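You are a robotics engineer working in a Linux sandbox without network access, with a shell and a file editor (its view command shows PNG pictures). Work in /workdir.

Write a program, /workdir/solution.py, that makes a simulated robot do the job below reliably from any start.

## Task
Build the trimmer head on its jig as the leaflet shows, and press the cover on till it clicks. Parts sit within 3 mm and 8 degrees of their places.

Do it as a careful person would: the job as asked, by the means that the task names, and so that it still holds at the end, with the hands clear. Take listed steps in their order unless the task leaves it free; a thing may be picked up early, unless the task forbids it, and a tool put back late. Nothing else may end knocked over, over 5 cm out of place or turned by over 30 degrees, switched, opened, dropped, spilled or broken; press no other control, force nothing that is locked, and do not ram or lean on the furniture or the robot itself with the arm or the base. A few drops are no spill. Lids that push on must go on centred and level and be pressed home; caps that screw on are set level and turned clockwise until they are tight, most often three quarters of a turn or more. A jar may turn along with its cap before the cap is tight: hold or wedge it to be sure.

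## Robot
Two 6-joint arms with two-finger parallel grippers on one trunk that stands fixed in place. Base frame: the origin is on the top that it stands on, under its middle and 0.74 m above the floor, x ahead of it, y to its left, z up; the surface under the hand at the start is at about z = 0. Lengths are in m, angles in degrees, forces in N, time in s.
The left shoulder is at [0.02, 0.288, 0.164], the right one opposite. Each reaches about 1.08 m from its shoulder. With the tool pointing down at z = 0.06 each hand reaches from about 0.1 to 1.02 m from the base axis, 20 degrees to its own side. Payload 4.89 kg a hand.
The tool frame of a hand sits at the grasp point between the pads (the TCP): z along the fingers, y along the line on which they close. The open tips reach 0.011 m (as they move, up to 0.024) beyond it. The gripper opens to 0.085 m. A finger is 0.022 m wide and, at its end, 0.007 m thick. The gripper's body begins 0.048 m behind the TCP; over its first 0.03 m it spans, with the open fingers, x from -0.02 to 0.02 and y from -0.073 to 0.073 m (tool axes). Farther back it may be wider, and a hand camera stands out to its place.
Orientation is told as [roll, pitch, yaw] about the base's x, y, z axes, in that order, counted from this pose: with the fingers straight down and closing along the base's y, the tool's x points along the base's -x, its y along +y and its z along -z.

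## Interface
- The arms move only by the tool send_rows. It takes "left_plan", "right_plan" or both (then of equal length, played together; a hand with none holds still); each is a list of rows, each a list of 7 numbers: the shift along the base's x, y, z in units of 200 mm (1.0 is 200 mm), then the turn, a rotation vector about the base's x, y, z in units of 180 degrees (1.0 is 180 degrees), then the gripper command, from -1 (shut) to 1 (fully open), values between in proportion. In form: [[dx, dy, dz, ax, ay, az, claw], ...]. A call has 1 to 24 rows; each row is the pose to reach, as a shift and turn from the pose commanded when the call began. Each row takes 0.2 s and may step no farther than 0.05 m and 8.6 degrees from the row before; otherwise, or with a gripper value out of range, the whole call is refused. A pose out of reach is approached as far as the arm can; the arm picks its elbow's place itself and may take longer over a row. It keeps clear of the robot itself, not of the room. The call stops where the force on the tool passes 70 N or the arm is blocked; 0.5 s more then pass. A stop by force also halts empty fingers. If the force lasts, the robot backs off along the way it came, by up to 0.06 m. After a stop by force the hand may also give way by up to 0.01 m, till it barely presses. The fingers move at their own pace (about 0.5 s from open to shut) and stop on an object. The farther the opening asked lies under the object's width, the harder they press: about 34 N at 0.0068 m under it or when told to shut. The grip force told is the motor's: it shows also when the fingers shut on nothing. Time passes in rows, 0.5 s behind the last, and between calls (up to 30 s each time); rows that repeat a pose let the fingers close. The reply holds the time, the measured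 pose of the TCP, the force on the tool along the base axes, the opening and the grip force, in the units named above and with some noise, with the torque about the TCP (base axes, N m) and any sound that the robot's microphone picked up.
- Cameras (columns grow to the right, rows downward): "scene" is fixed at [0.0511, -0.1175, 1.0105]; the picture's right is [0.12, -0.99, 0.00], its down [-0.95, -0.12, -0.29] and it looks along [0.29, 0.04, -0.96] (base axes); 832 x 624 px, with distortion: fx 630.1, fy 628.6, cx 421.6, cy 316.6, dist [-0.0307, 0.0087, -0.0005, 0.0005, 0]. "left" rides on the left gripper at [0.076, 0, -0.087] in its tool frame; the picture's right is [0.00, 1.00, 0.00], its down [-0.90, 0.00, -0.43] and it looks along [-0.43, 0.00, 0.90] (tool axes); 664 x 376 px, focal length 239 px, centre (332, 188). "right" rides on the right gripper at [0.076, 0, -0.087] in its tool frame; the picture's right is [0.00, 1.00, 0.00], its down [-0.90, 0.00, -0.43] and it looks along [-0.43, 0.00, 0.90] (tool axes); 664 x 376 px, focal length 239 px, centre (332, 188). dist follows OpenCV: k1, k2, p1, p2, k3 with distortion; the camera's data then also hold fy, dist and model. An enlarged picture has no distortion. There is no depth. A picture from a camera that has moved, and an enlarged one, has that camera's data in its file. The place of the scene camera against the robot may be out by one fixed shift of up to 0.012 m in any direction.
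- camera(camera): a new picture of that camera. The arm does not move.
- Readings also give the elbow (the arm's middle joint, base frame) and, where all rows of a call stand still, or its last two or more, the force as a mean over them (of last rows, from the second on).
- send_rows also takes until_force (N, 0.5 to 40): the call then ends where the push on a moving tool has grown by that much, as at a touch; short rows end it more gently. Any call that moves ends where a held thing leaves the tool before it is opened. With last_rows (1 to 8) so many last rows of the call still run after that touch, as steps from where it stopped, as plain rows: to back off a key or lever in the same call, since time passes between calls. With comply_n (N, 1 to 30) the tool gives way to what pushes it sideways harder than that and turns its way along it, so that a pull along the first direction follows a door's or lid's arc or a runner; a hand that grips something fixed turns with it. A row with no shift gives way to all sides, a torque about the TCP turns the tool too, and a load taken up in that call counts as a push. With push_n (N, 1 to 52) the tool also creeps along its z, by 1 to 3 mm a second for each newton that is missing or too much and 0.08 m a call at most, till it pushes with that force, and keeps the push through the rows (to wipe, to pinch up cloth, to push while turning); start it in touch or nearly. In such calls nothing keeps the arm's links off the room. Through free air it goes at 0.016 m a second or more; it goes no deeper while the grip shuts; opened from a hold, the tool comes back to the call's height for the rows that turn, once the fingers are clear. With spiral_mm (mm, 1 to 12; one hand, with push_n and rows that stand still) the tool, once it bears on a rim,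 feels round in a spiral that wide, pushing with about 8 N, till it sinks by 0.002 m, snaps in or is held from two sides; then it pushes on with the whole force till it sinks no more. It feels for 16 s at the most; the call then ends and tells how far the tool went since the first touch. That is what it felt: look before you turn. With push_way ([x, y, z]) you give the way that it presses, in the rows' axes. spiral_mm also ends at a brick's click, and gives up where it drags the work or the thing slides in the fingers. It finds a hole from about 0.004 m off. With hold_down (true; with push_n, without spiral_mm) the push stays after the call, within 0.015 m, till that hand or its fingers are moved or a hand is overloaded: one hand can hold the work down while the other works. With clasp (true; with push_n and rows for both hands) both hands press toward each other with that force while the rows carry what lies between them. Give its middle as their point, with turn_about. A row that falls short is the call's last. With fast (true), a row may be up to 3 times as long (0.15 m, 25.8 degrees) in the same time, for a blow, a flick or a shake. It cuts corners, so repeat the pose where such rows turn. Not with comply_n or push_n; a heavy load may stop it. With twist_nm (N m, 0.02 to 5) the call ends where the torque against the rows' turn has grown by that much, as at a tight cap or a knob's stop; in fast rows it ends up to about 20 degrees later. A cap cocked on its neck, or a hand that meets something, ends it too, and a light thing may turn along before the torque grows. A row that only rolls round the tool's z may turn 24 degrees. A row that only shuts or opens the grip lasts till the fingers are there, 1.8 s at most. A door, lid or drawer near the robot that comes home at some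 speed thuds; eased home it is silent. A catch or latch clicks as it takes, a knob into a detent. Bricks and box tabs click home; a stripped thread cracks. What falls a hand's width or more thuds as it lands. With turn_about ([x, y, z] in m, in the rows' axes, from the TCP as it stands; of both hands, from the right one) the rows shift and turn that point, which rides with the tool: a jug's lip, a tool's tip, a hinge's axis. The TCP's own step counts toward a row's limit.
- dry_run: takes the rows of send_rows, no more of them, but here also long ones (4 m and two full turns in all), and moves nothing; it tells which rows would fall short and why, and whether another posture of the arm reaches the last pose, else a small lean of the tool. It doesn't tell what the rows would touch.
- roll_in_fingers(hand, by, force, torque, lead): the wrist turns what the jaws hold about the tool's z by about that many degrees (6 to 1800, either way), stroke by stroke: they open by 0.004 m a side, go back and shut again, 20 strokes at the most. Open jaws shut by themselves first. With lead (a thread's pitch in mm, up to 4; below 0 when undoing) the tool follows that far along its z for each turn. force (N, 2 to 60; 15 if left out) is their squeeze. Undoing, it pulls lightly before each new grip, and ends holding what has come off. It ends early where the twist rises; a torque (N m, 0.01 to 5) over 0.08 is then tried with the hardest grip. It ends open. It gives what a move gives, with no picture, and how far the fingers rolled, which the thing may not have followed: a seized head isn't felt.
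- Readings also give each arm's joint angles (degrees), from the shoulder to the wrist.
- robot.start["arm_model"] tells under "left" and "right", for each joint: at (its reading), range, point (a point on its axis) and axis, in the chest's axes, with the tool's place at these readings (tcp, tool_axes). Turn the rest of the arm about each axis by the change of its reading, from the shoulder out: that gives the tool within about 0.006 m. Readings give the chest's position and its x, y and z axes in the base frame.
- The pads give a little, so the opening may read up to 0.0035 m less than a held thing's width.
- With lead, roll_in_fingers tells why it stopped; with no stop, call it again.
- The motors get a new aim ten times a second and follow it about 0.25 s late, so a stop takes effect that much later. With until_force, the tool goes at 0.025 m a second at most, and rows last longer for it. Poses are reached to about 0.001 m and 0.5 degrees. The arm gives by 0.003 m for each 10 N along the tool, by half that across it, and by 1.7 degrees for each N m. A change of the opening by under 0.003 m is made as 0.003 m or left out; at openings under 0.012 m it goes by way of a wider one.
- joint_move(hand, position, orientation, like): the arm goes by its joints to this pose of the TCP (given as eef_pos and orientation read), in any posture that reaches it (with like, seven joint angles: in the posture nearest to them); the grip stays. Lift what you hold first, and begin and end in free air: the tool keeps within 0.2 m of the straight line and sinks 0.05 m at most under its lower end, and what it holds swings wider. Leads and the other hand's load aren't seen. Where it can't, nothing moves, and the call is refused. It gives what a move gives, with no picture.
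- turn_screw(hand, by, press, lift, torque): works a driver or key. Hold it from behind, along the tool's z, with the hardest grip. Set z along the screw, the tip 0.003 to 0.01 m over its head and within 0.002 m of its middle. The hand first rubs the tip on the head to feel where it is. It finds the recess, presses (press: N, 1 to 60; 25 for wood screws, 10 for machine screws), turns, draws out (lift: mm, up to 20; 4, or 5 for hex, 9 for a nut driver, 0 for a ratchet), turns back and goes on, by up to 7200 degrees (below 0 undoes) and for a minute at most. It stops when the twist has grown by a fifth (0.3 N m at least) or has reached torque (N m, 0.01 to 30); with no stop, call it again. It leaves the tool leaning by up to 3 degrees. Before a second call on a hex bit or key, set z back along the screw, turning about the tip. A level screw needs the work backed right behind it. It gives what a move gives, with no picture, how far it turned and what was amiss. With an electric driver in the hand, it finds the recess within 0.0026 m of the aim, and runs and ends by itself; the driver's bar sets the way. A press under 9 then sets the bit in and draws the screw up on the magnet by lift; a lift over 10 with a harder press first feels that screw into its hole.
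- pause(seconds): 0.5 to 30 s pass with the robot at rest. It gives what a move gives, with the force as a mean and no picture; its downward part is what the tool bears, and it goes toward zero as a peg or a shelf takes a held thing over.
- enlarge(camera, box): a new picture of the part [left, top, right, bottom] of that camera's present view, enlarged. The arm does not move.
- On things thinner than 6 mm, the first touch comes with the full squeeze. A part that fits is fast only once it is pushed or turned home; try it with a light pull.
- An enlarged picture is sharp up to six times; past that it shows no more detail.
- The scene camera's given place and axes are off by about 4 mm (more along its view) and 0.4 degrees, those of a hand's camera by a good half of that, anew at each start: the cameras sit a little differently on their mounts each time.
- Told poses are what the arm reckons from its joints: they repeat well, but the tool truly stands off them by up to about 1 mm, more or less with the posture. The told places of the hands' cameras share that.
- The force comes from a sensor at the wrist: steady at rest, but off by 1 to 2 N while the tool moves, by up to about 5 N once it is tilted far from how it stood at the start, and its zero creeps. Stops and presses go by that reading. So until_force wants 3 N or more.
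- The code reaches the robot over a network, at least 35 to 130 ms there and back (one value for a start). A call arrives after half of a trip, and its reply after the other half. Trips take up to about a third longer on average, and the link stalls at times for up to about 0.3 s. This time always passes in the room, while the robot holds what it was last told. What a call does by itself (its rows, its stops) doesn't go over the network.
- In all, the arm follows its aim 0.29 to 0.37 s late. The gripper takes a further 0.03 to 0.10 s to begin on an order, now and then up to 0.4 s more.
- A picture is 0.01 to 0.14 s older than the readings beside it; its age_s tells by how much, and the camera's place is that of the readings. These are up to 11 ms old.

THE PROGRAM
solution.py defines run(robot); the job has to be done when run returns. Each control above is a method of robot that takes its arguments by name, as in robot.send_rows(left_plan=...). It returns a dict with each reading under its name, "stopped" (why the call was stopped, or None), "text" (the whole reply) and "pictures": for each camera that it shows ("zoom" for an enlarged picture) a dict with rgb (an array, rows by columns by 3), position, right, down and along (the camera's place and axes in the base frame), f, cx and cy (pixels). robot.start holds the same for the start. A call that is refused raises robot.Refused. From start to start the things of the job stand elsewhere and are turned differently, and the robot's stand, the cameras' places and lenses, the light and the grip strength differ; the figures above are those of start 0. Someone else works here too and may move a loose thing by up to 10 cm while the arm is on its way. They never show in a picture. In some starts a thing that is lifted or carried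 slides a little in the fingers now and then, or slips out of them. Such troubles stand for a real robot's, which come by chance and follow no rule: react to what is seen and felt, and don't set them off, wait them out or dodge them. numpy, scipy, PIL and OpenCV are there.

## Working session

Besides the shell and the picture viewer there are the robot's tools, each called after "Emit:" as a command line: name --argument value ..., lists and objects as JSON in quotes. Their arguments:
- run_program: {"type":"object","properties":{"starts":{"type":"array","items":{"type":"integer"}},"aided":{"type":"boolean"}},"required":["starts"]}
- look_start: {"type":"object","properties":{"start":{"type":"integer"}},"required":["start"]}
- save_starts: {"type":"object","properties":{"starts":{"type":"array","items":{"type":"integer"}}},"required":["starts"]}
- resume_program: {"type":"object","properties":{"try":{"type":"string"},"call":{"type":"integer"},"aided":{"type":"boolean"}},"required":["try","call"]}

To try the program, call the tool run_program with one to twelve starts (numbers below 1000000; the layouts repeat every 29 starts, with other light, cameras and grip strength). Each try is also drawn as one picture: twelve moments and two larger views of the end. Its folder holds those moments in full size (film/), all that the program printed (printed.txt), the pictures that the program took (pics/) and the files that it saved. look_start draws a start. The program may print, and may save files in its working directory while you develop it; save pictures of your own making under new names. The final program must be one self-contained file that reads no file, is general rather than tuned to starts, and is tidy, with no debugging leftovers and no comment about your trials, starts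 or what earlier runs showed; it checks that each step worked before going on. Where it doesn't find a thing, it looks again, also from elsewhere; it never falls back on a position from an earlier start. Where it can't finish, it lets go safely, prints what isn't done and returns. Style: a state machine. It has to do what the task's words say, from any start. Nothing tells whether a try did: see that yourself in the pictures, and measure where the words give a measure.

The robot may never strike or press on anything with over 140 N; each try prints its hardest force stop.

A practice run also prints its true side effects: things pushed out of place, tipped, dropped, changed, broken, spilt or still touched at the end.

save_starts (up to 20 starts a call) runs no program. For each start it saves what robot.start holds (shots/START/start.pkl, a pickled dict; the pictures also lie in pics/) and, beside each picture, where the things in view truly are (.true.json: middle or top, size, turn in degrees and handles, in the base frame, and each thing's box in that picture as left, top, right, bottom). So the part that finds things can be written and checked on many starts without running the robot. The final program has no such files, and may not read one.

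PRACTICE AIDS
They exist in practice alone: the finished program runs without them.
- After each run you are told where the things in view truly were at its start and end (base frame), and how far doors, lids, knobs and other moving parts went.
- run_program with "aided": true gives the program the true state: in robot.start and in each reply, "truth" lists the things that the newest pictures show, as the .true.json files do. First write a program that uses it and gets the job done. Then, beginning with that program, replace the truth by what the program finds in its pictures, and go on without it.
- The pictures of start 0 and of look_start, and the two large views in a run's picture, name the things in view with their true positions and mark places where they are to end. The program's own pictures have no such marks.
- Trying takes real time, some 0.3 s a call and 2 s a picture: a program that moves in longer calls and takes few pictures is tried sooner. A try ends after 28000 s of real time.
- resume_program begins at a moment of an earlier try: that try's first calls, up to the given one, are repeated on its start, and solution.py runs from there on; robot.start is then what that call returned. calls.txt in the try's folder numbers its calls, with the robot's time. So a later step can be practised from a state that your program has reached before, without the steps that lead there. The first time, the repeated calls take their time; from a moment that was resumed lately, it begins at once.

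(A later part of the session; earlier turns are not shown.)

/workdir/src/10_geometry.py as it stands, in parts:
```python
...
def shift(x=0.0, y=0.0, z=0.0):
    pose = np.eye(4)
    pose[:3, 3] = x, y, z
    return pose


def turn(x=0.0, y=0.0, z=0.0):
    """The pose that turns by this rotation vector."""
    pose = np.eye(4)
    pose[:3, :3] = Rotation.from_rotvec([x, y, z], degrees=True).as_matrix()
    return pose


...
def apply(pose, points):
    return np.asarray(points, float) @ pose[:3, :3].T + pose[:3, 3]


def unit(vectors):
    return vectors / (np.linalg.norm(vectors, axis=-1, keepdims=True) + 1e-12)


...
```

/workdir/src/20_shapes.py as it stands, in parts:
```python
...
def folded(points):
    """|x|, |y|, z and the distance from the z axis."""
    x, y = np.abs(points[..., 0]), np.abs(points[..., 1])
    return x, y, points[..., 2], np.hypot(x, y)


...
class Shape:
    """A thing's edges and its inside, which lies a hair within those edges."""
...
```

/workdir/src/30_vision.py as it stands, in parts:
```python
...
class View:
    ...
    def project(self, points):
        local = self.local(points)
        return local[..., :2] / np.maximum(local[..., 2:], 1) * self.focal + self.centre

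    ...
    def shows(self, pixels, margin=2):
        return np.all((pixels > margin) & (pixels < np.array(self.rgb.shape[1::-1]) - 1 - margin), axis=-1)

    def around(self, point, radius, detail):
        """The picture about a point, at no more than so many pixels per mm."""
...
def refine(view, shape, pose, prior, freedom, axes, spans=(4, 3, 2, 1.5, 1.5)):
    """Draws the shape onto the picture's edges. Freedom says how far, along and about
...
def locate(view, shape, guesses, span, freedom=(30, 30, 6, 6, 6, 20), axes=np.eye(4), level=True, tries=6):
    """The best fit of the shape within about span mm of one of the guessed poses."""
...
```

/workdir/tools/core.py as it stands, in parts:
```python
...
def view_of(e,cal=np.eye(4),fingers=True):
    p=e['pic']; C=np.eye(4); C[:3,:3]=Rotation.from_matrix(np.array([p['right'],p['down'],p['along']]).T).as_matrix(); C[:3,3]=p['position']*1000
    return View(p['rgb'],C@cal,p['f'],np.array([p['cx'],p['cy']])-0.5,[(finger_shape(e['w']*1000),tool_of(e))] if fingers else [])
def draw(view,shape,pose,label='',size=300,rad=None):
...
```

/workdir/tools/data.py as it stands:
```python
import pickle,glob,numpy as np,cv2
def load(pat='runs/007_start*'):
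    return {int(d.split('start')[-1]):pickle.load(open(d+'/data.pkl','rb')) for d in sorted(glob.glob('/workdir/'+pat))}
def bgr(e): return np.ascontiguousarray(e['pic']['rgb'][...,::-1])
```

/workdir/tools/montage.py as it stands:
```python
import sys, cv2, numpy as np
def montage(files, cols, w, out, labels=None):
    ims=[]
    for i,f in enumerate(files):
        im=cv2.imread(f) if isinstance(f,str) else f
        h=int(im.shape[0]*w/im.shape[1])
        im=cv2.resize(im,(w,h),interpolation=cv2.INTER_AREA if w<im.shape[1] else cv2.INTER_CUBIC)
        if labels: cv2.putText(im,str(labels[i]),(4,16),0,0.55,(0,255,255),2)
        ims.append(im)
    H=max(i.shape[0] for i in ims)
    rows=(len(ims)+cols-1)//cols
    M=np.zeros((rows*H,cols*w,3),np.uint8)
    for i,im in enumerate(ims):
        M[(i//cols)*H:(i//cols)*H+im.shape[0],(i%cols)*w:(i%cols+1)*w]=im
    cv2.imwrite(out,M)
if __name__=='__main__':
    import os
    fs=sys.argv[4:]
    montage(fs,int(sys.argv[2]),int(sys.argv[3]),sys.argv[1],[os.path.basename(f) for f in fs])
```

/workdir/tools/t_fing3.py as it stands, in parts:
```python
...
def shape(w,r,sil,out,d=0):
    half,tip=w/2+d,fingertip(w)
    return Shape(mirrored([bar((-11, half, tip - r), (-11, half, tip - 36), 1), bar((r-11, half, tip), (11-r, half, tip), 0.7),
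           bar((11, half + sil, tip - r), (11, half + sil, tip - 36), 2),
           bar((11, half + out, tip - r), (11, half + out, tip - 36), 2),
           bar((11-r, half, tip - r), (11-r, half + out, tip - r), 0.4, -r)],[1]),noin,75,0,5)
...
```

View /workdir/scratch/m2.png

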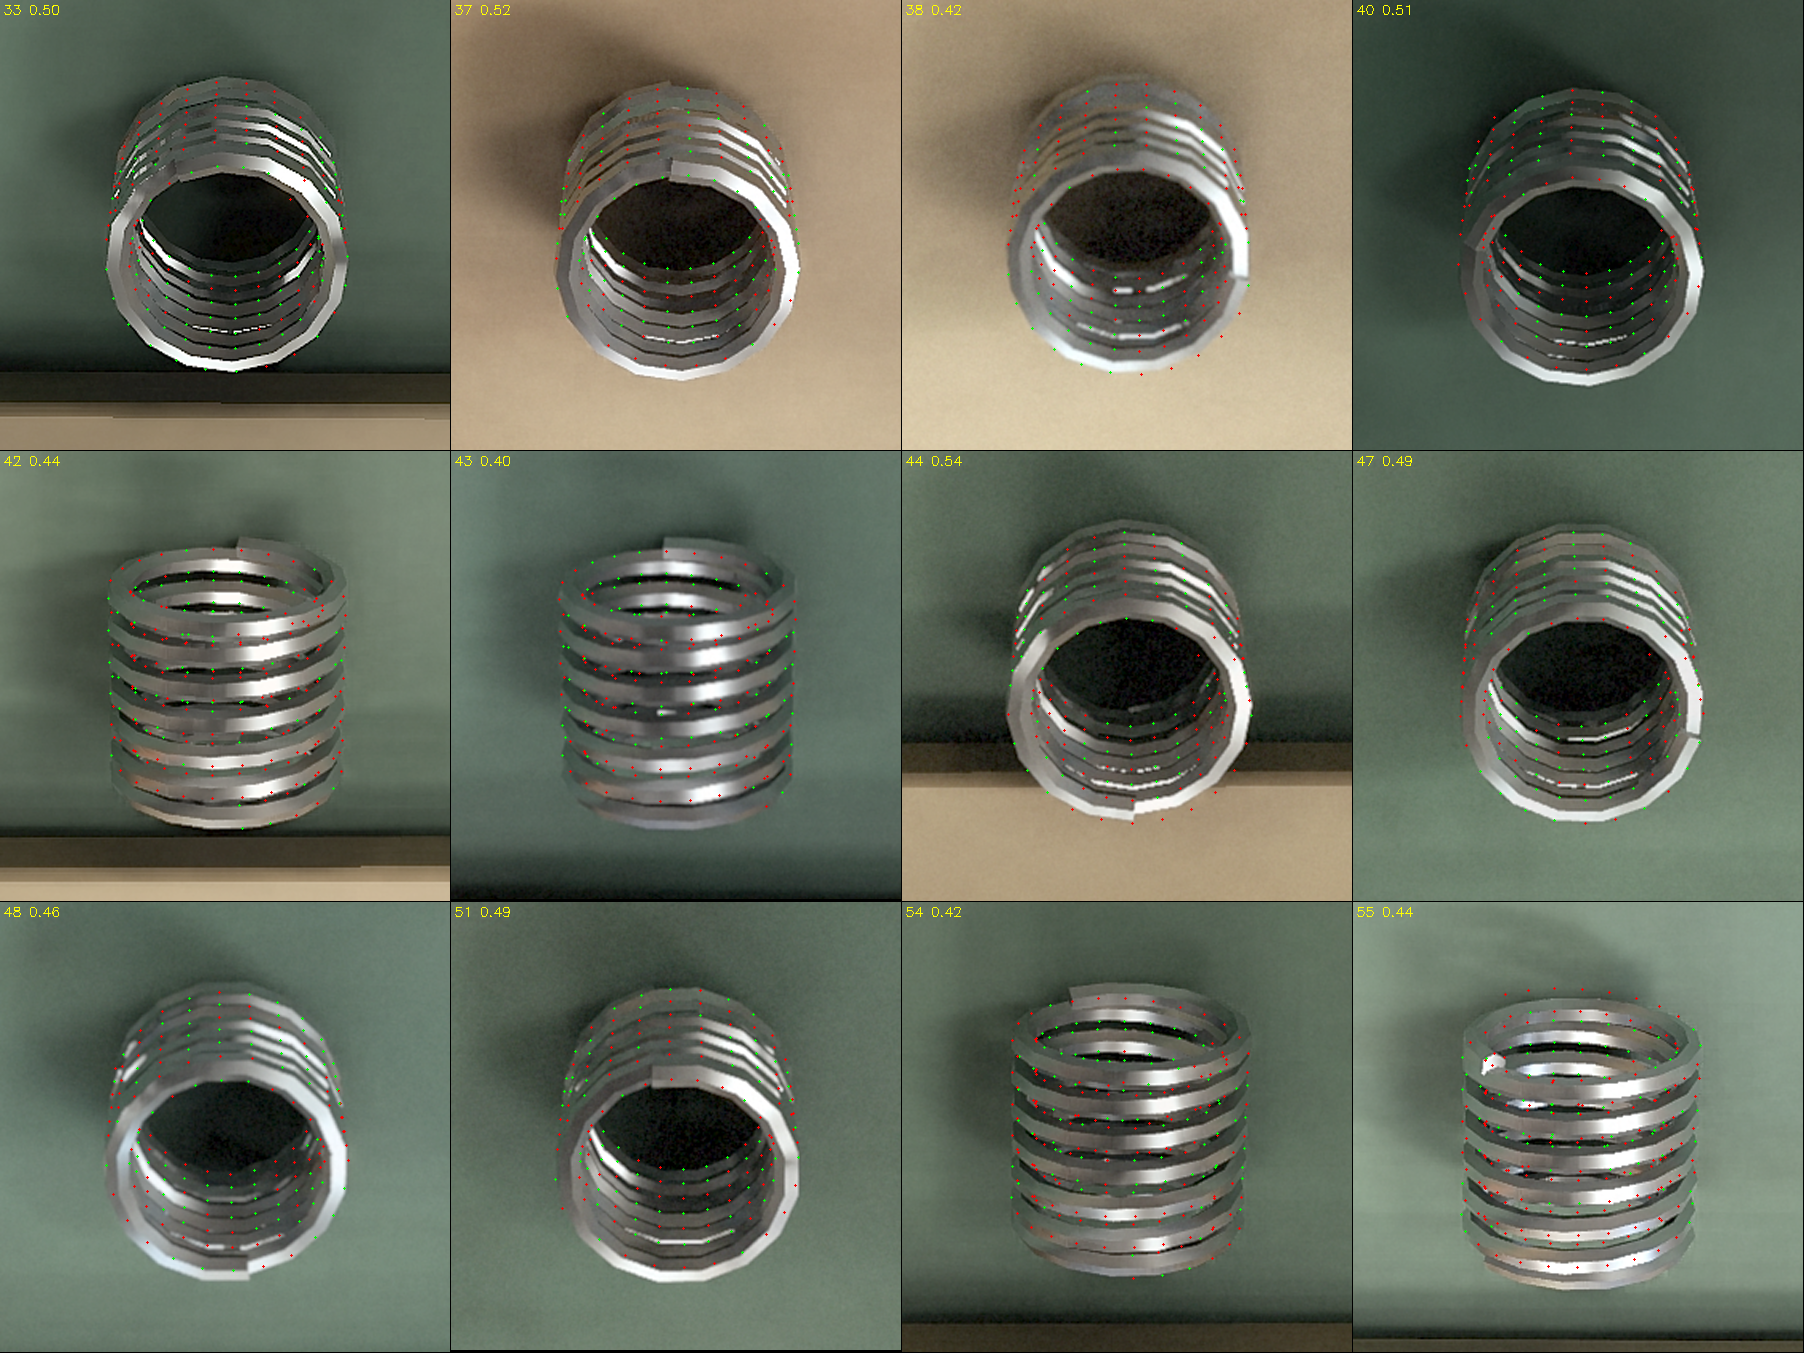

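```bash
cd /workdir && cat > tools/t_spring2.py <<'EOF'
__name__='x'
exec(open('/workdir/tools/t_spring.py').read())
def sq(Ro=10.3,Ri=8.5,a=1.8,turns=7,end=1,p0=1.2,z0=None,detail=6,step=15):
    z0=a/2 if z0 is None else z0
    knots=[0,end,turns-end,turns],[z0,z0+p0*end,20-z0-p0*end,20-z0]
    t=np.arange(step/720,turns,step/360); ang=2*np.pi*t; z=np.interp(t,*knots); dz=np.gradient(z,ang)
    cos,sin=np.cos(ang),np.sin(ang)
    edges=np.vstack([np.c_[R*cos,R*sin,z+s*a/2,unit(np.c_[-R*sin,R*cos,dz]),0*z] for R in(Ri,Ro) for s in(1,-1)])
    def inside(P):
        _,_,z,r=folded(P); ph=np.arctan2(P[...,1],P[...,0])/(2*np.pi)%1
        k=np.clip(np.round(np.interp(z,knots[1],knots[0])-ph),0,turns-1)
        return (np.abs(z-np.interp(k+ph,*knots))<a/2-.1)&(r>Ri+.1)&(r<Ro-.1)
    return Shape(edges,inside,10.5,20,detail)
init={}
def ev(show=False,fresh=False,**k):
    S=sq(**k); res=[]; ims=[]
    for s,v,t in V:
        g=np.array(t['centre'])*1000
        fr=(30,30,.3,1,1,5) if t['tilt']<60 else (30,30,.3,30,1,20)
        if fresh:
            if t['tilt']>60: gs=[shift(*g)@turn(y=90)@turn(z=y)@shift(*-S.middle) for y in range(0,360,30)]
            else: gs=[shift(*g)@turn(z=t['yaw'])@shift(*-S.middle)]
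            f=locate(v,S,gs,3,fr); init[s]=f.pose
        else: f=refine(v.around(g,25,S.detail),S,init[s],init[s],fr,np.eye(4),(2,1.5,1.5))
        res.append([*(apply(f.pose,S.middle)-g),f.score])
        if show: ims.append(draw(v,S,f.pose,f'{s} {f.score:.2f}',450))
    r=np.array(res)
    if show: montage(ims,4,451,'scratch/m2.png'); print(r)
    return r[:,3].mean()
best=None
for turns in (6,7):
  for end,p0 in ((1,1.2),(1,1.8),(.5,1.0),(.75,1.),(1,2.4),(1,3)):
    k=dict(turns=turns,end=end,p0=p0,Ro=10.3,Ri=8.5,a=1.8,z0=.9); sc=ev(fresh=True,**k); print(k,round(sc,3))
    if best is None or sc>best[0]: best=sc,k
sc,k=best; ev(fresh=True,**k)
for it in range(3):
    for n,d in (('Ro',.1),('Ri',.1),('a',.1),('z0',.1),('p0',.2),('end',.15)):
        for sg in (1,-1):
            while True:
                k2=dict(k); k2[n]=round(k[n]+sg*d,3)
                if k2['end']<.1: break
                s2=ev(**k2)
                if s2>sc: sc,k=s2,k2
                else: break
    sc=ev(fresh=True,**k); print(k,sc)
ev(True,True,**k)
EOF
time python tools/t_spring2.py
```

```text
{'turns': 6, 'end': 1, 'p0': 1.2, 'Ro': 10.3, 'Ri': 8.5, 'a': 1.8, 'z0': 0.9} 0.36
{'turns': 6, 'end': 1, 'p0': 1.8, 'Ro': 10.3, 'Ri': 8.5, 'a': 1.8, 'z0': 0.9} 0.36
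{'turns': 6, 'end': 0.5, 'p0': 1.0, 'Ro': 10.3, 'Ri': 8.5, 'a': 1.8, 'z0': 0.9} 0.37
{'turns': 6, 'end': 0.75, 'p0': 1.0, 'Ro': 10.3, 'Ri': 8.5, 'a': 1.8, 'z0': 0.9} 0.358
{'turns': 6, 'end': 1, 'p0': 2.4, 'Ro': 10.3, 'Ri': 8.5, 'a': 1.8, 'z0': 0.9} 0.382
{'turns': 6, 'end': 1, 'p0': 3, 'Ro': 10.3, 'Ri': 8.5, 'a': 1.8, 'z0': 0.9} 0.371
{'turns': 7, 'end': 1, 'p0': 1.2, 'Ro': 10.3, 'Ri': 8.5, 'a': 1.8, 'z0': 0.9} 0.371
{'turns': 7, 'end': 1, 'p0': 1.8, 'Ro': 10.3, 'Ri': 8.5, 'a': 1.8, 'z0': 0.9} 0.361
{'turns': 7, 'end': 0.5, 'p0': 1.0, 'Ro': 10.3, 'Ri': 8.5, 'a': 1.8, 'z0': 0.9} 0.363
{'turns': 7, 'end': 0.75, 'p0': 1.0, 'Ro': 10.3, 'Ri': 8.5, 'a': 1.8, 'z0': 0.9} 0.37
{'turns': 7, 'end': 1, 'p0': 2.4, 'Ro': 10.3, 'Ri': 8.5, 'a': 1.8, 'z0': 0.9} 0.349
{'turns': 7, 'end': 1, 'p0': 3, 'Ro': 10.3, 'Ri': 8.5, 'a': 1.8, 'z0': 0.9} 0.342
{'turns': 6, 'end': 0.7, 'p0': 2.4, 'Ro': 10.3, 'Ri': 8.2, 'a': 2.3, 'z0': 0.9} 0.42679470539330366
{'turns': 6, 'end': 0.7, 'p0': 2.4, 'Ro': 10.3, 'Ri': 8.2, 'a': 2.3, 'z0': 0.9} 0.42679470539330366
{'turns': 6, 'end': 0.7, 'p0': 2.4, 'Ro': 10.3, 'Ri': 8.2, 'a': 2.3, 'z0': 0.9} 0.42679470539330366
[[-0.884 -0.346 -0.029  0.496]
 [-0.369 -0.328 -0.097  0.47 ]
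 [ 0.217 -0.149 -0.072  0.362]
 [ 0.483 -0.395  0.138  0.457]
 [-0.068  0.582 -0.168  0.422]
 [ 0.381 -0.192 -0.125  0.379]
 [ 0.468 -0.261 -0.025  0.436]
 [ 0.247 -0.364 -0.351  0.429]
 [ 0.069  0.309  0.118  0.393]
 [-0.006 -0.35   0.042  0.471]
 [ 0.401 -0.436 -0.149  0.42 ]
 [ 0.593 -0.261 -0.053  0.386]]
real	0m39.603s
user	0m37.255s
sys	0m1.875s
```

View /workdir/scratch/m2.png

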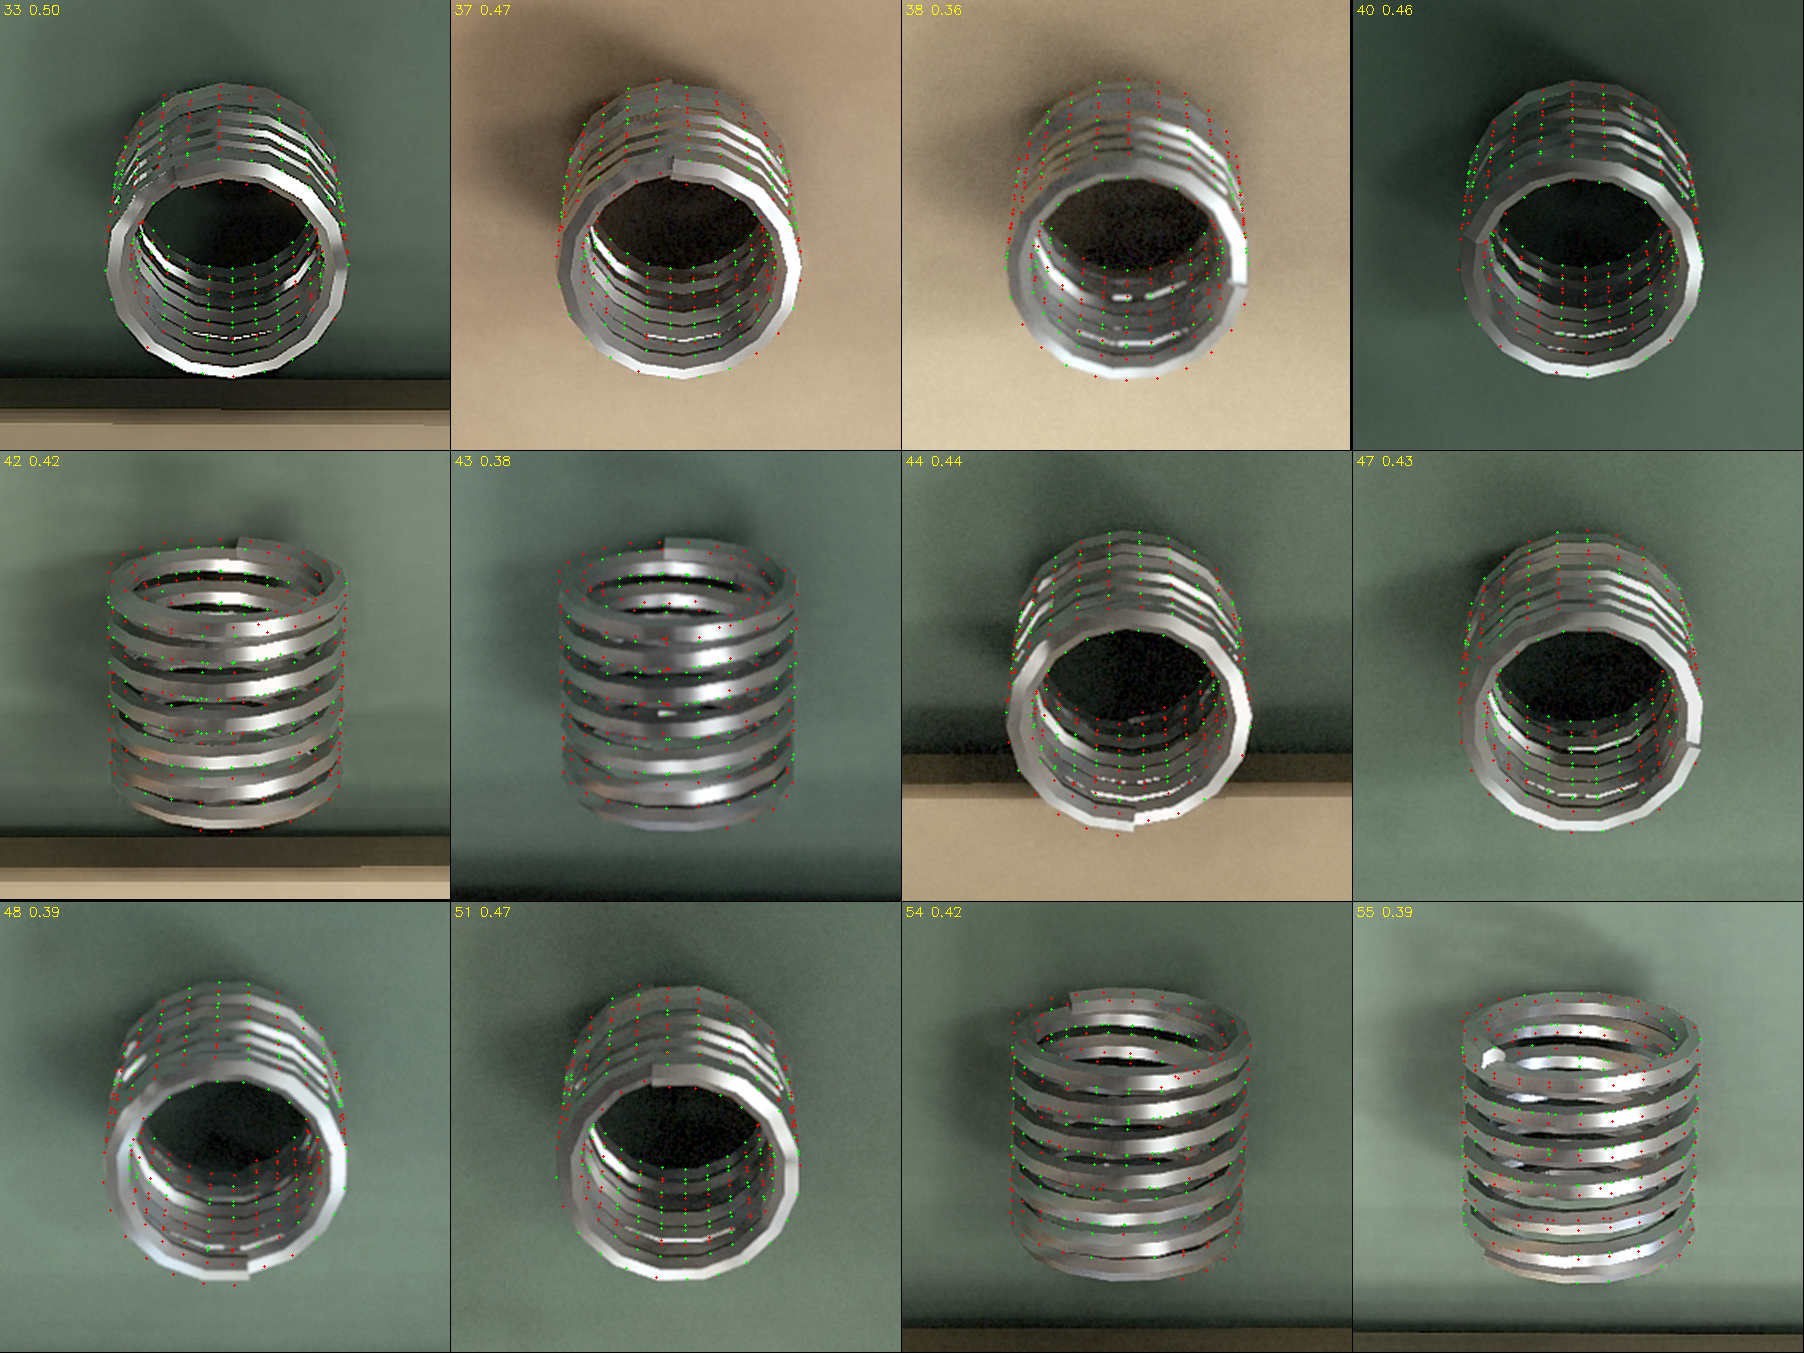

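```bash
cd /workdir && cat > tools/t_spring3.py <<'EOF'
src=open('/workdir/tools/t_spring2.py').read()
a=src.index('def sq('); b=src.index('init={}'); c=src.index('best=None')
exec(src[:a])
def sq(R=9.4,d=1.1,turns=6,end=1,p0=3,z0=1.,detail=6,seg=14,rot=0):
    knots=[0,end,turns-end,turns],[z0,z0+p0*end,20-z0-p0*end,20-z0]
    t=np.arange(turns*seg+1)/seg; ang=2*np.pi*t; z=np.interp(t,*knots); cos,sin=np.cos(ang),np.sin(ang)
    E=[]
    for k in range(4):
        dr,dz=d*np.cos(np.radians(90*k+rot)),d*np.sin(np.radians(90*k+rot))
        P=np.c_[(R+dr)*cos,(R+dr)*sin,z+dz]; E.append(np.c_[(P[1:]+P[:-1])/2,unit(P[1:]-P[:-1]),0*z[1:]])
    Rm=R*np.cos(np.pi/seg)
    def inside(P):
        _,_,z,r=folded(P); ph=np.arctan2(P[...,1],P[...,0])/(2*np.pi)%1
        k=np.clip(np.round(np.interp(z,knots[1],knots[0])-ph),0,turns-1)
        a,b=np.abs(z-np.interp(k+ph,*knots)),np.abs(r-Rm)
        return (a+b<d-.1) if rot==0 else np.maximum(a,b)<d*.707-.1
    return Shape(np.vstack(E),inside,10.5,20,detail)
exec(src[b:c])
best=None
for rot,d in((0,1.1),(45,1.3)):
 for turns in (6,7):
  for end,p0 in ((1,1.2),(1,1.8),(.75,1.),(1,3)):
    k=dict(turns=turns,end=end,p0=p0,R=9.4,d=d,z0=1.,rot=rot); sc=ev(fresh=True,**k); print(k,round(sc,3))
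    if best is None or sc>best[0]: best=sc,k
sc,k=best; ev(fresh=True,**k)
for it in range(3):
    for n,d in (('R',.1),('d',.1),('z0',.15),('p0',.2),('end',.15)):
        for sg in (1,-1):
            while True:
                k2=dict(k); k2[n]=round(k[n]+sg*d,3)
                if k2['end']<.1: break
                s2=ev(**k2)
                if s2>sc: sc,k=s2,k2
                else: break
    sc=ev(fresh=True,**k); print(k,sc)
ev(True,True,**k)
EOF
time python tools/t_spring3.py
```

```text
{'turns': 6, 'end': 1, 'p0': 1.2, 'R': 9.4, 'd': 1.1, 'z0': 1.0, 'rot': 0} 0.362
{'turns': 6, 'end': 1, 'p0': 1.8, 'R': 9.4, 'd': 1.1, 'z0': 1.0, 'rot': 0} 0.367
{'turns': 6, 'end': 0.75, 'p0': 1.0, 'R': 9.4, 'd': 1.1, 'z0': 1.0, 'rot': 0} 0.377
{'turns': 6, 'end': 1, 'p0': 3, 'R': 9.4, 'd': 1.1, 'z0': 1.0, 'rot': 0} 0.388
{'turns': 7, 'end': 1, 'p0': 1.2, 'R': 9.4, 'd': 1.1, 'z0': 1.0, 'rot': 0} 0.41
{'turns': 7, 'end': 1, 'p0': 1.8, 'R': 9.4, 'd': 1.1, 'z0': 1.0, 'rot': 0} 0.383
{'turns': 7, 'end': 0.75, 'p0': 1.0, 'R': 9.4, 'd': 1.1, 'z0': 1.0, 'rot': 0} 0.39
{'turns': 7, 'end': 1, 'p0': 3, 'R': 9.4, 'd': 1.1, 'z0': 1.0, 'rot': 0} 0.382
{'turns': 6, 'end': 1, 'p0': 1.2, 'R': 9.4, 'd': 1.3, 'z0': 1.0, 'rot': 45} 0.353
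{'turns': 6, 'end': 1, 'p0': 1.8, 'R': 9.4, 'd': 1.3, 'z0': 1.0, 'rot': 45} 0.356
{'turns': 6, 'end': 0.75, 'p0': 1.0, 'R': 9.4, 'd': 1.3, 'z0': 1.0, 'rot': 45} 0.355
{'turns': 6, 'end': 1, 'p0': 3, 'R': 9.4, 'd': 1.3, 'z0': 1.0, 'rot': 45} 0.369
{'turns': 7, 'end': 1, 'p0': 1.2, 'R': 9.4, 'd': 1.3, 'z0': 1.0, 'rot': 45} 0.373
{'turns': 7, 'end': 1, 'p0': 1.8, 'R': 9.4, 'd': 1.3, 'z0': 1.0, 'rot': 45} 0.367
{'turns': 7, 'end': 0.75, 'p0': 1.0, 'R': 9.4, 'd': 1.3, 'z0': 1.0, 'rot': 45} 0.376
{'turns': 7, 'end': 1, 'p0': 3, 'R': 9.4, 'd': 1.3, 'z0': 1.0, 'rot': 45} 0.351
{'turns': 7, 'end': 1, 'p0': 1.2, 'R': 9.4, 'd': 1.1, 'z0': 1.0, 'rot': 0} 0.40995791069474313
{'turns': 7, 'end': 1, 'p0': 1.2, 'R': 9.4, 'd': 1.1, 'z0': 1.0, 'rot': 0} 0.40995791069474313
{'turns': 7, 'end': 1, 'p0': 1.2, 'R': 9.4, 'd': 1.1, 'z0': 1.0, 'rot': 0} 0.40995791069474313
[[-0.65  -0.351  0.033  0.48 ]
 [-0.49  -0.324  0.051  0.464]
 [ 0.61  -0.135 -0.029  0.369]
 [ 0.508 -0.41   0.023  0.425]
 [-0.071  0.541  0.098  0.366]
 [-0.2   -0.23   0.102  0.336]
 [ 0.503 -0.259  0.134  0.469]
 [ 0.27  -0.345  0.112  0.439]
 [ 0.102  0.222  0.154  0.422]
 [-0.001 -0.388  0.078  0.424]
 [ 0.742 -0.34   0.217  0.364]
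 [ 1.453 -0.18   0.032  0.361]]
real	0m29.438s
user	0m28.448s
sys	0m1.559s
```

```bash
cd /workdir && python - <<'EOF'
exec(open('/workdir/tools/core.py').read())
D=load(); ims=[]
for s in (38,47):
    for h in ('right','left'):
        ims+=[bgr(e) for e in D[s] if e['hand']==h and e['tag'] in('full','tile')]
montage(ims,3,664,'scratch/m2.png')
EOF
```

```text
(no output)
```

View /workdir/scratch/m2.png

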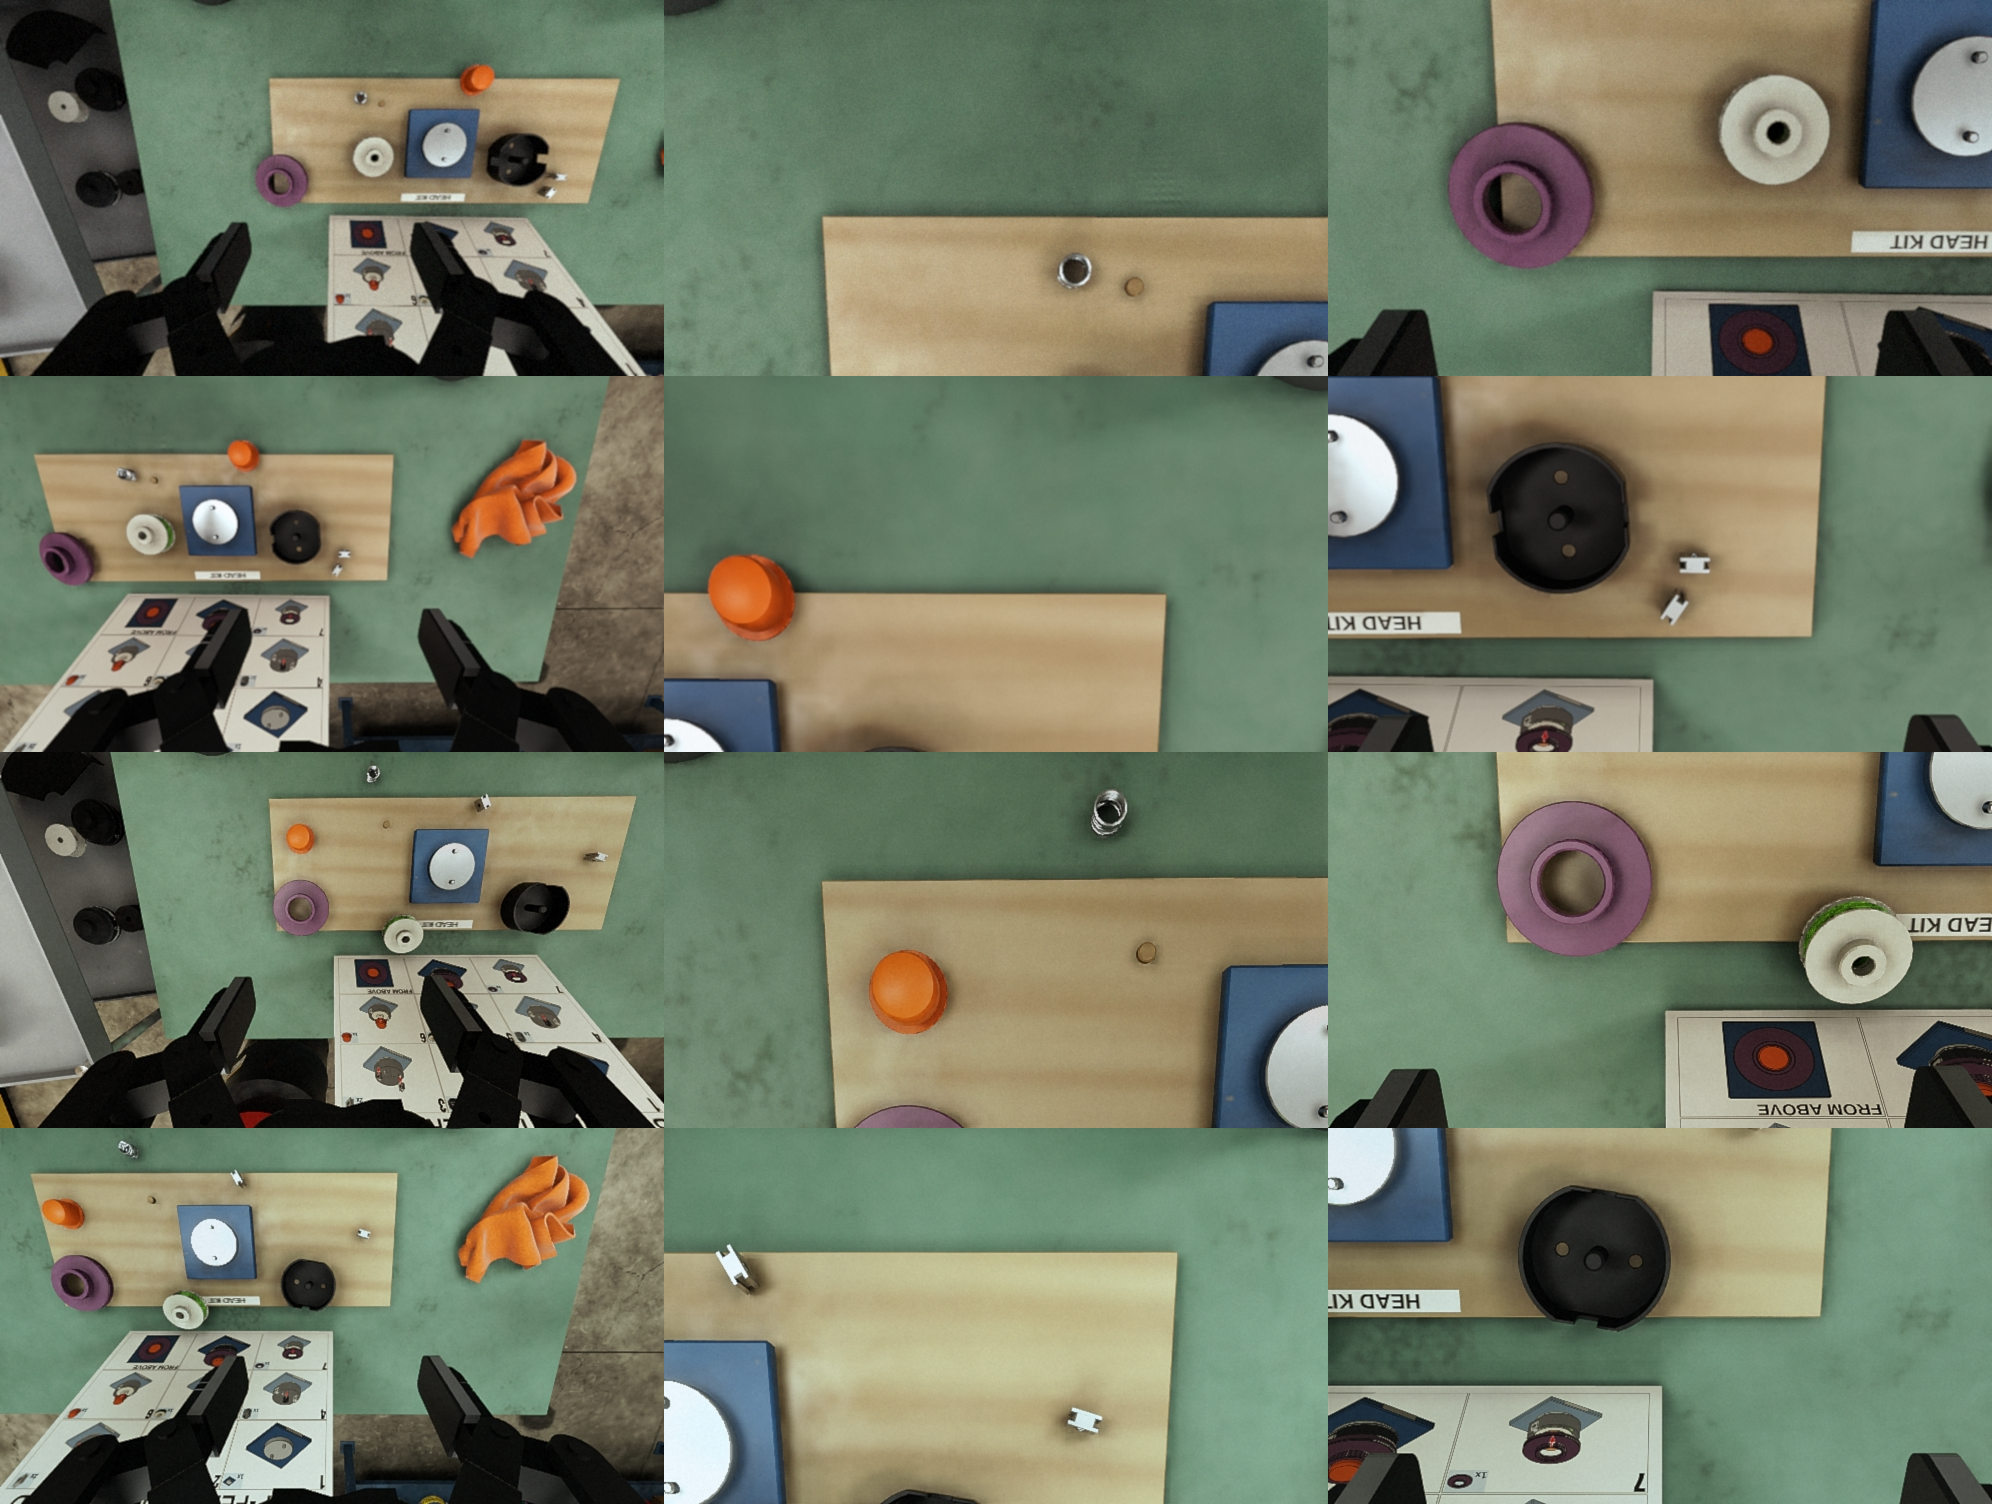

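```bash
cd /workdir && cat > tools/t_col.py <<'EOF'
exec(open('/workdir/tools/core.py').read())
import pickle
D=load(); R={}
off=dict(housing=(0,0,0),spool=(0,26,5),knob=(0,0,14),cover=(0,42,-1),jig=(52,52,-3),board=(0,0,0))
for s in D:
    for e in D[s]:
        if e['tag']!='full': continue
        v=view_of(e); tone=np.sqrt(v.rgb.astype(np.float32)+8)
        J=np.array([t['centre'] for t in e['truth'] if t['name'].endswith('jig')][0])*1000
        L=np.median(v.rgb[20:200,200:460].mean(2))
        pts={n:np.array(t['centre'])*1000+off[n] for t in e['truth'] for n in [t['name'].split()[-1]] if n in off and n!='board'}
        pts['board']=J+[-105,-300,-19]; pts['table']=np.array([150,-300,0.]); pts['paper']=np.array([t['centre'] for t in e['truth'] if t['name'].endswith('leaflet')][0])*1000*[1,1,0]+[-80,0,25]
        for n,P in pts.items():
            p=v.project(P)
            if not v.shows(p,5): continue
            u,w=np.rint(p).astype(int); c=np.median(v.rgb[w-1:w+2,u-1:u+2].reshape(-1,3),0)+12
            R.setdefault(n,[]).append([np.log(c[0]/c[1]),np.log(c[2]/c[1]),np.log(c.mean()/(L+12)),c.mean()])
np.set_printoptions(precision=2,suppress=True,linewidth=200)
for n,r in R.items(): r=np.array(r); print(n,len(r),np.median(r,0),r.std(0),r.min(0),r.max(0))
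for s in range(29):
    st=pickle.load(open(f'/workdir/shots/{s}/start.pkl','rb'))
    print(s,st['left_eef_pos'],st['right_eef_pos'],st['left_orientation'],[ (round(st['pictures'][h]['f']),st['pictures'][h]['rgb'].shape[1],'dist' in st['pictures'][h]) for h in('left','right')],st['left_width'])
EOF
python tools/t_col.py
```

```text
housing 24 [ 0.04 -0.05 -1.84 20.33] [ 0.04  0.05  0.57 18.53] [-0.07 -0.15 -2.3  13.  ] [ 0.11  0.07 -0.73 72.  ]
spool 24 [  0.02  -0.11   0.4  195.  ] [ 0.03  0.02  0.1  21.02] [ -0.05  -0.14   0.23 153.  ] [  0.06  -0.07   0.57 244.67]
knob 24 [  0.67  -0.83   0.01 133.67] [ 0.09  0.09  0.08 15.32] [ 0.47 -1.1  -0.18 92.33] [  0.84  -0.69   0.18 155.67]
cover 24 [  0.38   0.2   -0.33 101.67] [ 0.06  0.05  0.15 18.09] [ 0.26  0.11 -0.56 65.67] [  0.47   0.35  -0.03 127.67]
jig 24 [ -0.25   0.24  -0.26 100.17] [ 0.05  0.03  0.13 13.47] [-0.33  0.17 -0.51 69.  ] [ -0.16   0.35  -0.01 132.33]
board 24 [  0.16  -0.3    0.17 154.83] [ 0.03  0.04  0.09 21.26] [  0.07  -0.36  -0.04 106.33] [  0.2   -0.2    0.27 195.33]
table 24 [ -0.21  -0.21  -0.23 106.5 ] [ 0.03  0.02  0.06 14.01] [-0.28 -0.25 -0.34 74.  ] [ -0.17  -0.15  -0.11 130.33]
paper 24 [-0.23  0.19 -0.97 50.17] [0.11 0.13 0.29 9.74] [-0.32 -0.15 -1.96 22.  ] [ 0.1   0.27 -0.78 59.33]
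0 [0.5453, 0.1329, 0.3186] [0.6139, -0.3236, 0.2659] [0.0, 0.0, -0.1] [(239, 664, False), (239, 664, False)] 0.0851
1 [0.5067, 0.2402, 0.3277] [0.6408, -0.2491, 0.2606] [0.0, -0.1, 0.1] [(239, 664, False), (239, 664, False)] 0.0853
2 [0.6259, 0.3613, 0.3308] [0.5663, -0.2018, 0.3141] [0.0, -0.1, 0.0] [(239, 664, False), (239, 664, False)] 0.0851
3 [0.5099, 0.2343, 0.3597] [0.5414, -0.1476, 0.3238] [0.0, 0.0, 0.0] [(239, 664, False), (239, 664, False)] 0.0853
4 [0.523, 0.2032, 0.3221] [0.5055, -0.2431, 0.3186] [0.0, 0.0, -0.1] [(239, 664, False), (239, 664, False)] 0.0851
5 [0.5195, 0.2113, 0.3295] [0.5333, -0.1734, 0.3413] [0.0, 0.0, 0.0] [(239, 664, False), (239, 664, False)] 0.0853
6 [0.5489, 0.1165, 0.34] [0.4917, -0.2704, 0.3337] [0.0, 0.0, 0.0] [(239, 664, False), (239, 664, False)] 0.0853
7 [0.5672, 0.3478, 0.2797] [0.527, -0.1914, 0.3379] [0.0, -0.1, 0.0] [(239, 664, False), (239, 664, False)] 0.0852
8 [0.6679, 0.3073, 0.2558] [0.5289, -0.1869, 0.3223] [0.0, 0.1, -0.2] [(239, 664, False), (239, 664, False)] 0.0853
9 [0.5835, 0.1934, 0.2652] [0.5033, -0.2483, 0.3623] [0.1, 0.0, -0.1] [(239, 664, False), (239, 664, False)] 0.0852
10 [0.5114, 0.2313, 0.3307] [0.5958, -0.1945, 0.3264] [0.0, 0.0, -0.1] [(239, 664, False), (239, 664, False)] 0.0853
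11 [0.6526, 0.4288, 0.3152] [0.6119, -0.2286, 0.2654] [0.0, 0.0, -0.2] [(239, 664, False), (239, 664, False)] 0.0851
12 [0.655, 0.394, 0.258] [0.5278, -0.1893, 0.3059] [-0.1, 0.0, -0.1] [(239, 664, False), (239, 664, False)] 0.0853
13 [0.5525, 0.0944, 0.3223] [0.5301, -0.3351, 0.2917] [-0.1, 0.0, 0.0] [(239, 664, False), (239, 664, False)] 0.0853
14 [0.5251, 0.1977, 0.3552] [0.5685, -0.3714, 0.284] [0.0, 0.0, 0.0] [(239, 664, False), (239, 664, False)] 0.0851
15 [0.4868, 0.2791, 0.2703] [0.5946, -0.2184, 0.3163] [0.0, 0.0, 0.0] [(239, 664, False), (239, 664, False)] 0.0851
16 [0.6106, 0.2333, 0.3395] [0.6859, -0.3405, 0.2603] [0.0, 0.0, 0.0] [(239, 664, False), (239, 664, False)] 0.0853
17 [0.4924, 0.3616, 0.2782] [0.5323, -0.1788, 0.36] [0.0, 0.0, 0.0] [(239, 664, False), (239, 664, False)] 0.0851
18 [0.5904, 0.139, 0.2854] [0.5986, -0.3321, 0.3481] [0.0, 0.0, 0.0] [(239, 664, False), (239, 664, False)] 0.0853
19 [0.5293, 0.1844, 0.3114] [0.5351, -0.2811, 0.3541] [0.0, 0.0, 0.0] [(239, 664, False), (239, 664, False)] 0.0853
20 [0.5113, 0.2295, 0.3315] [0.5516, -0.2605, 0.3166] [0.0, 0.0, -0.1] [(239, 664, False), (239, 664, False)] 0.0851
21 [0.5424, 0.1424, 0.3029] [0.5145, -0.2239, 0.2807] [0.0, 0.0, 0.0] [(239, 664, False), (239, 664, False)] 0.0851
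22 [0.5131, 0.3992, 0.3429] [0.5479, -0.1197, 0.2598] [0.0, 0.0, -0.1] [(239, 664, False), (239, 664, False)] 0.0853
23 [0.5578, 0.273, 0.2925] [0.5507, -0.1065, 0.2675] [-0.1, 0.0, 0.0] [(239, 664, False), (239, 664, False)] 0.0853
24 [0.5494, 0.1134, 0.3225] [0.6153, -0.3161, 0.3394] [0.0, 0.0, 0.0] [(239, 664, False), (239, 664, False)] 0.0851
25 [0.6083, 0.3252, 0.2542] [0.5627, -0.2191, 0.3601] [0.0, -0.1, 0.0] [(239, 664, False), (239, 664, False)] 0.0851
26 [0.5453, 0.1308, 0.2691] [0.5832, -0.2673, 0.3555] [0.1, 0.0, -0.1] [(239, 664, False), (239, 664, False)] 0.0853
27 [0.6062, 0.2149, 0.2903] [0.5122, -0.2298, 0.3432] [0.0, 0.1, -0.1] [(239, 664, False), (239, 664, False)] 0.0851
28 [0.537, 0.3152, 0.2914] [0.5444, -0.1351, 0.2632] [0.0, -0.1, 0.0] [(239, 664, False), (239, 664, False)] 0.0852
```

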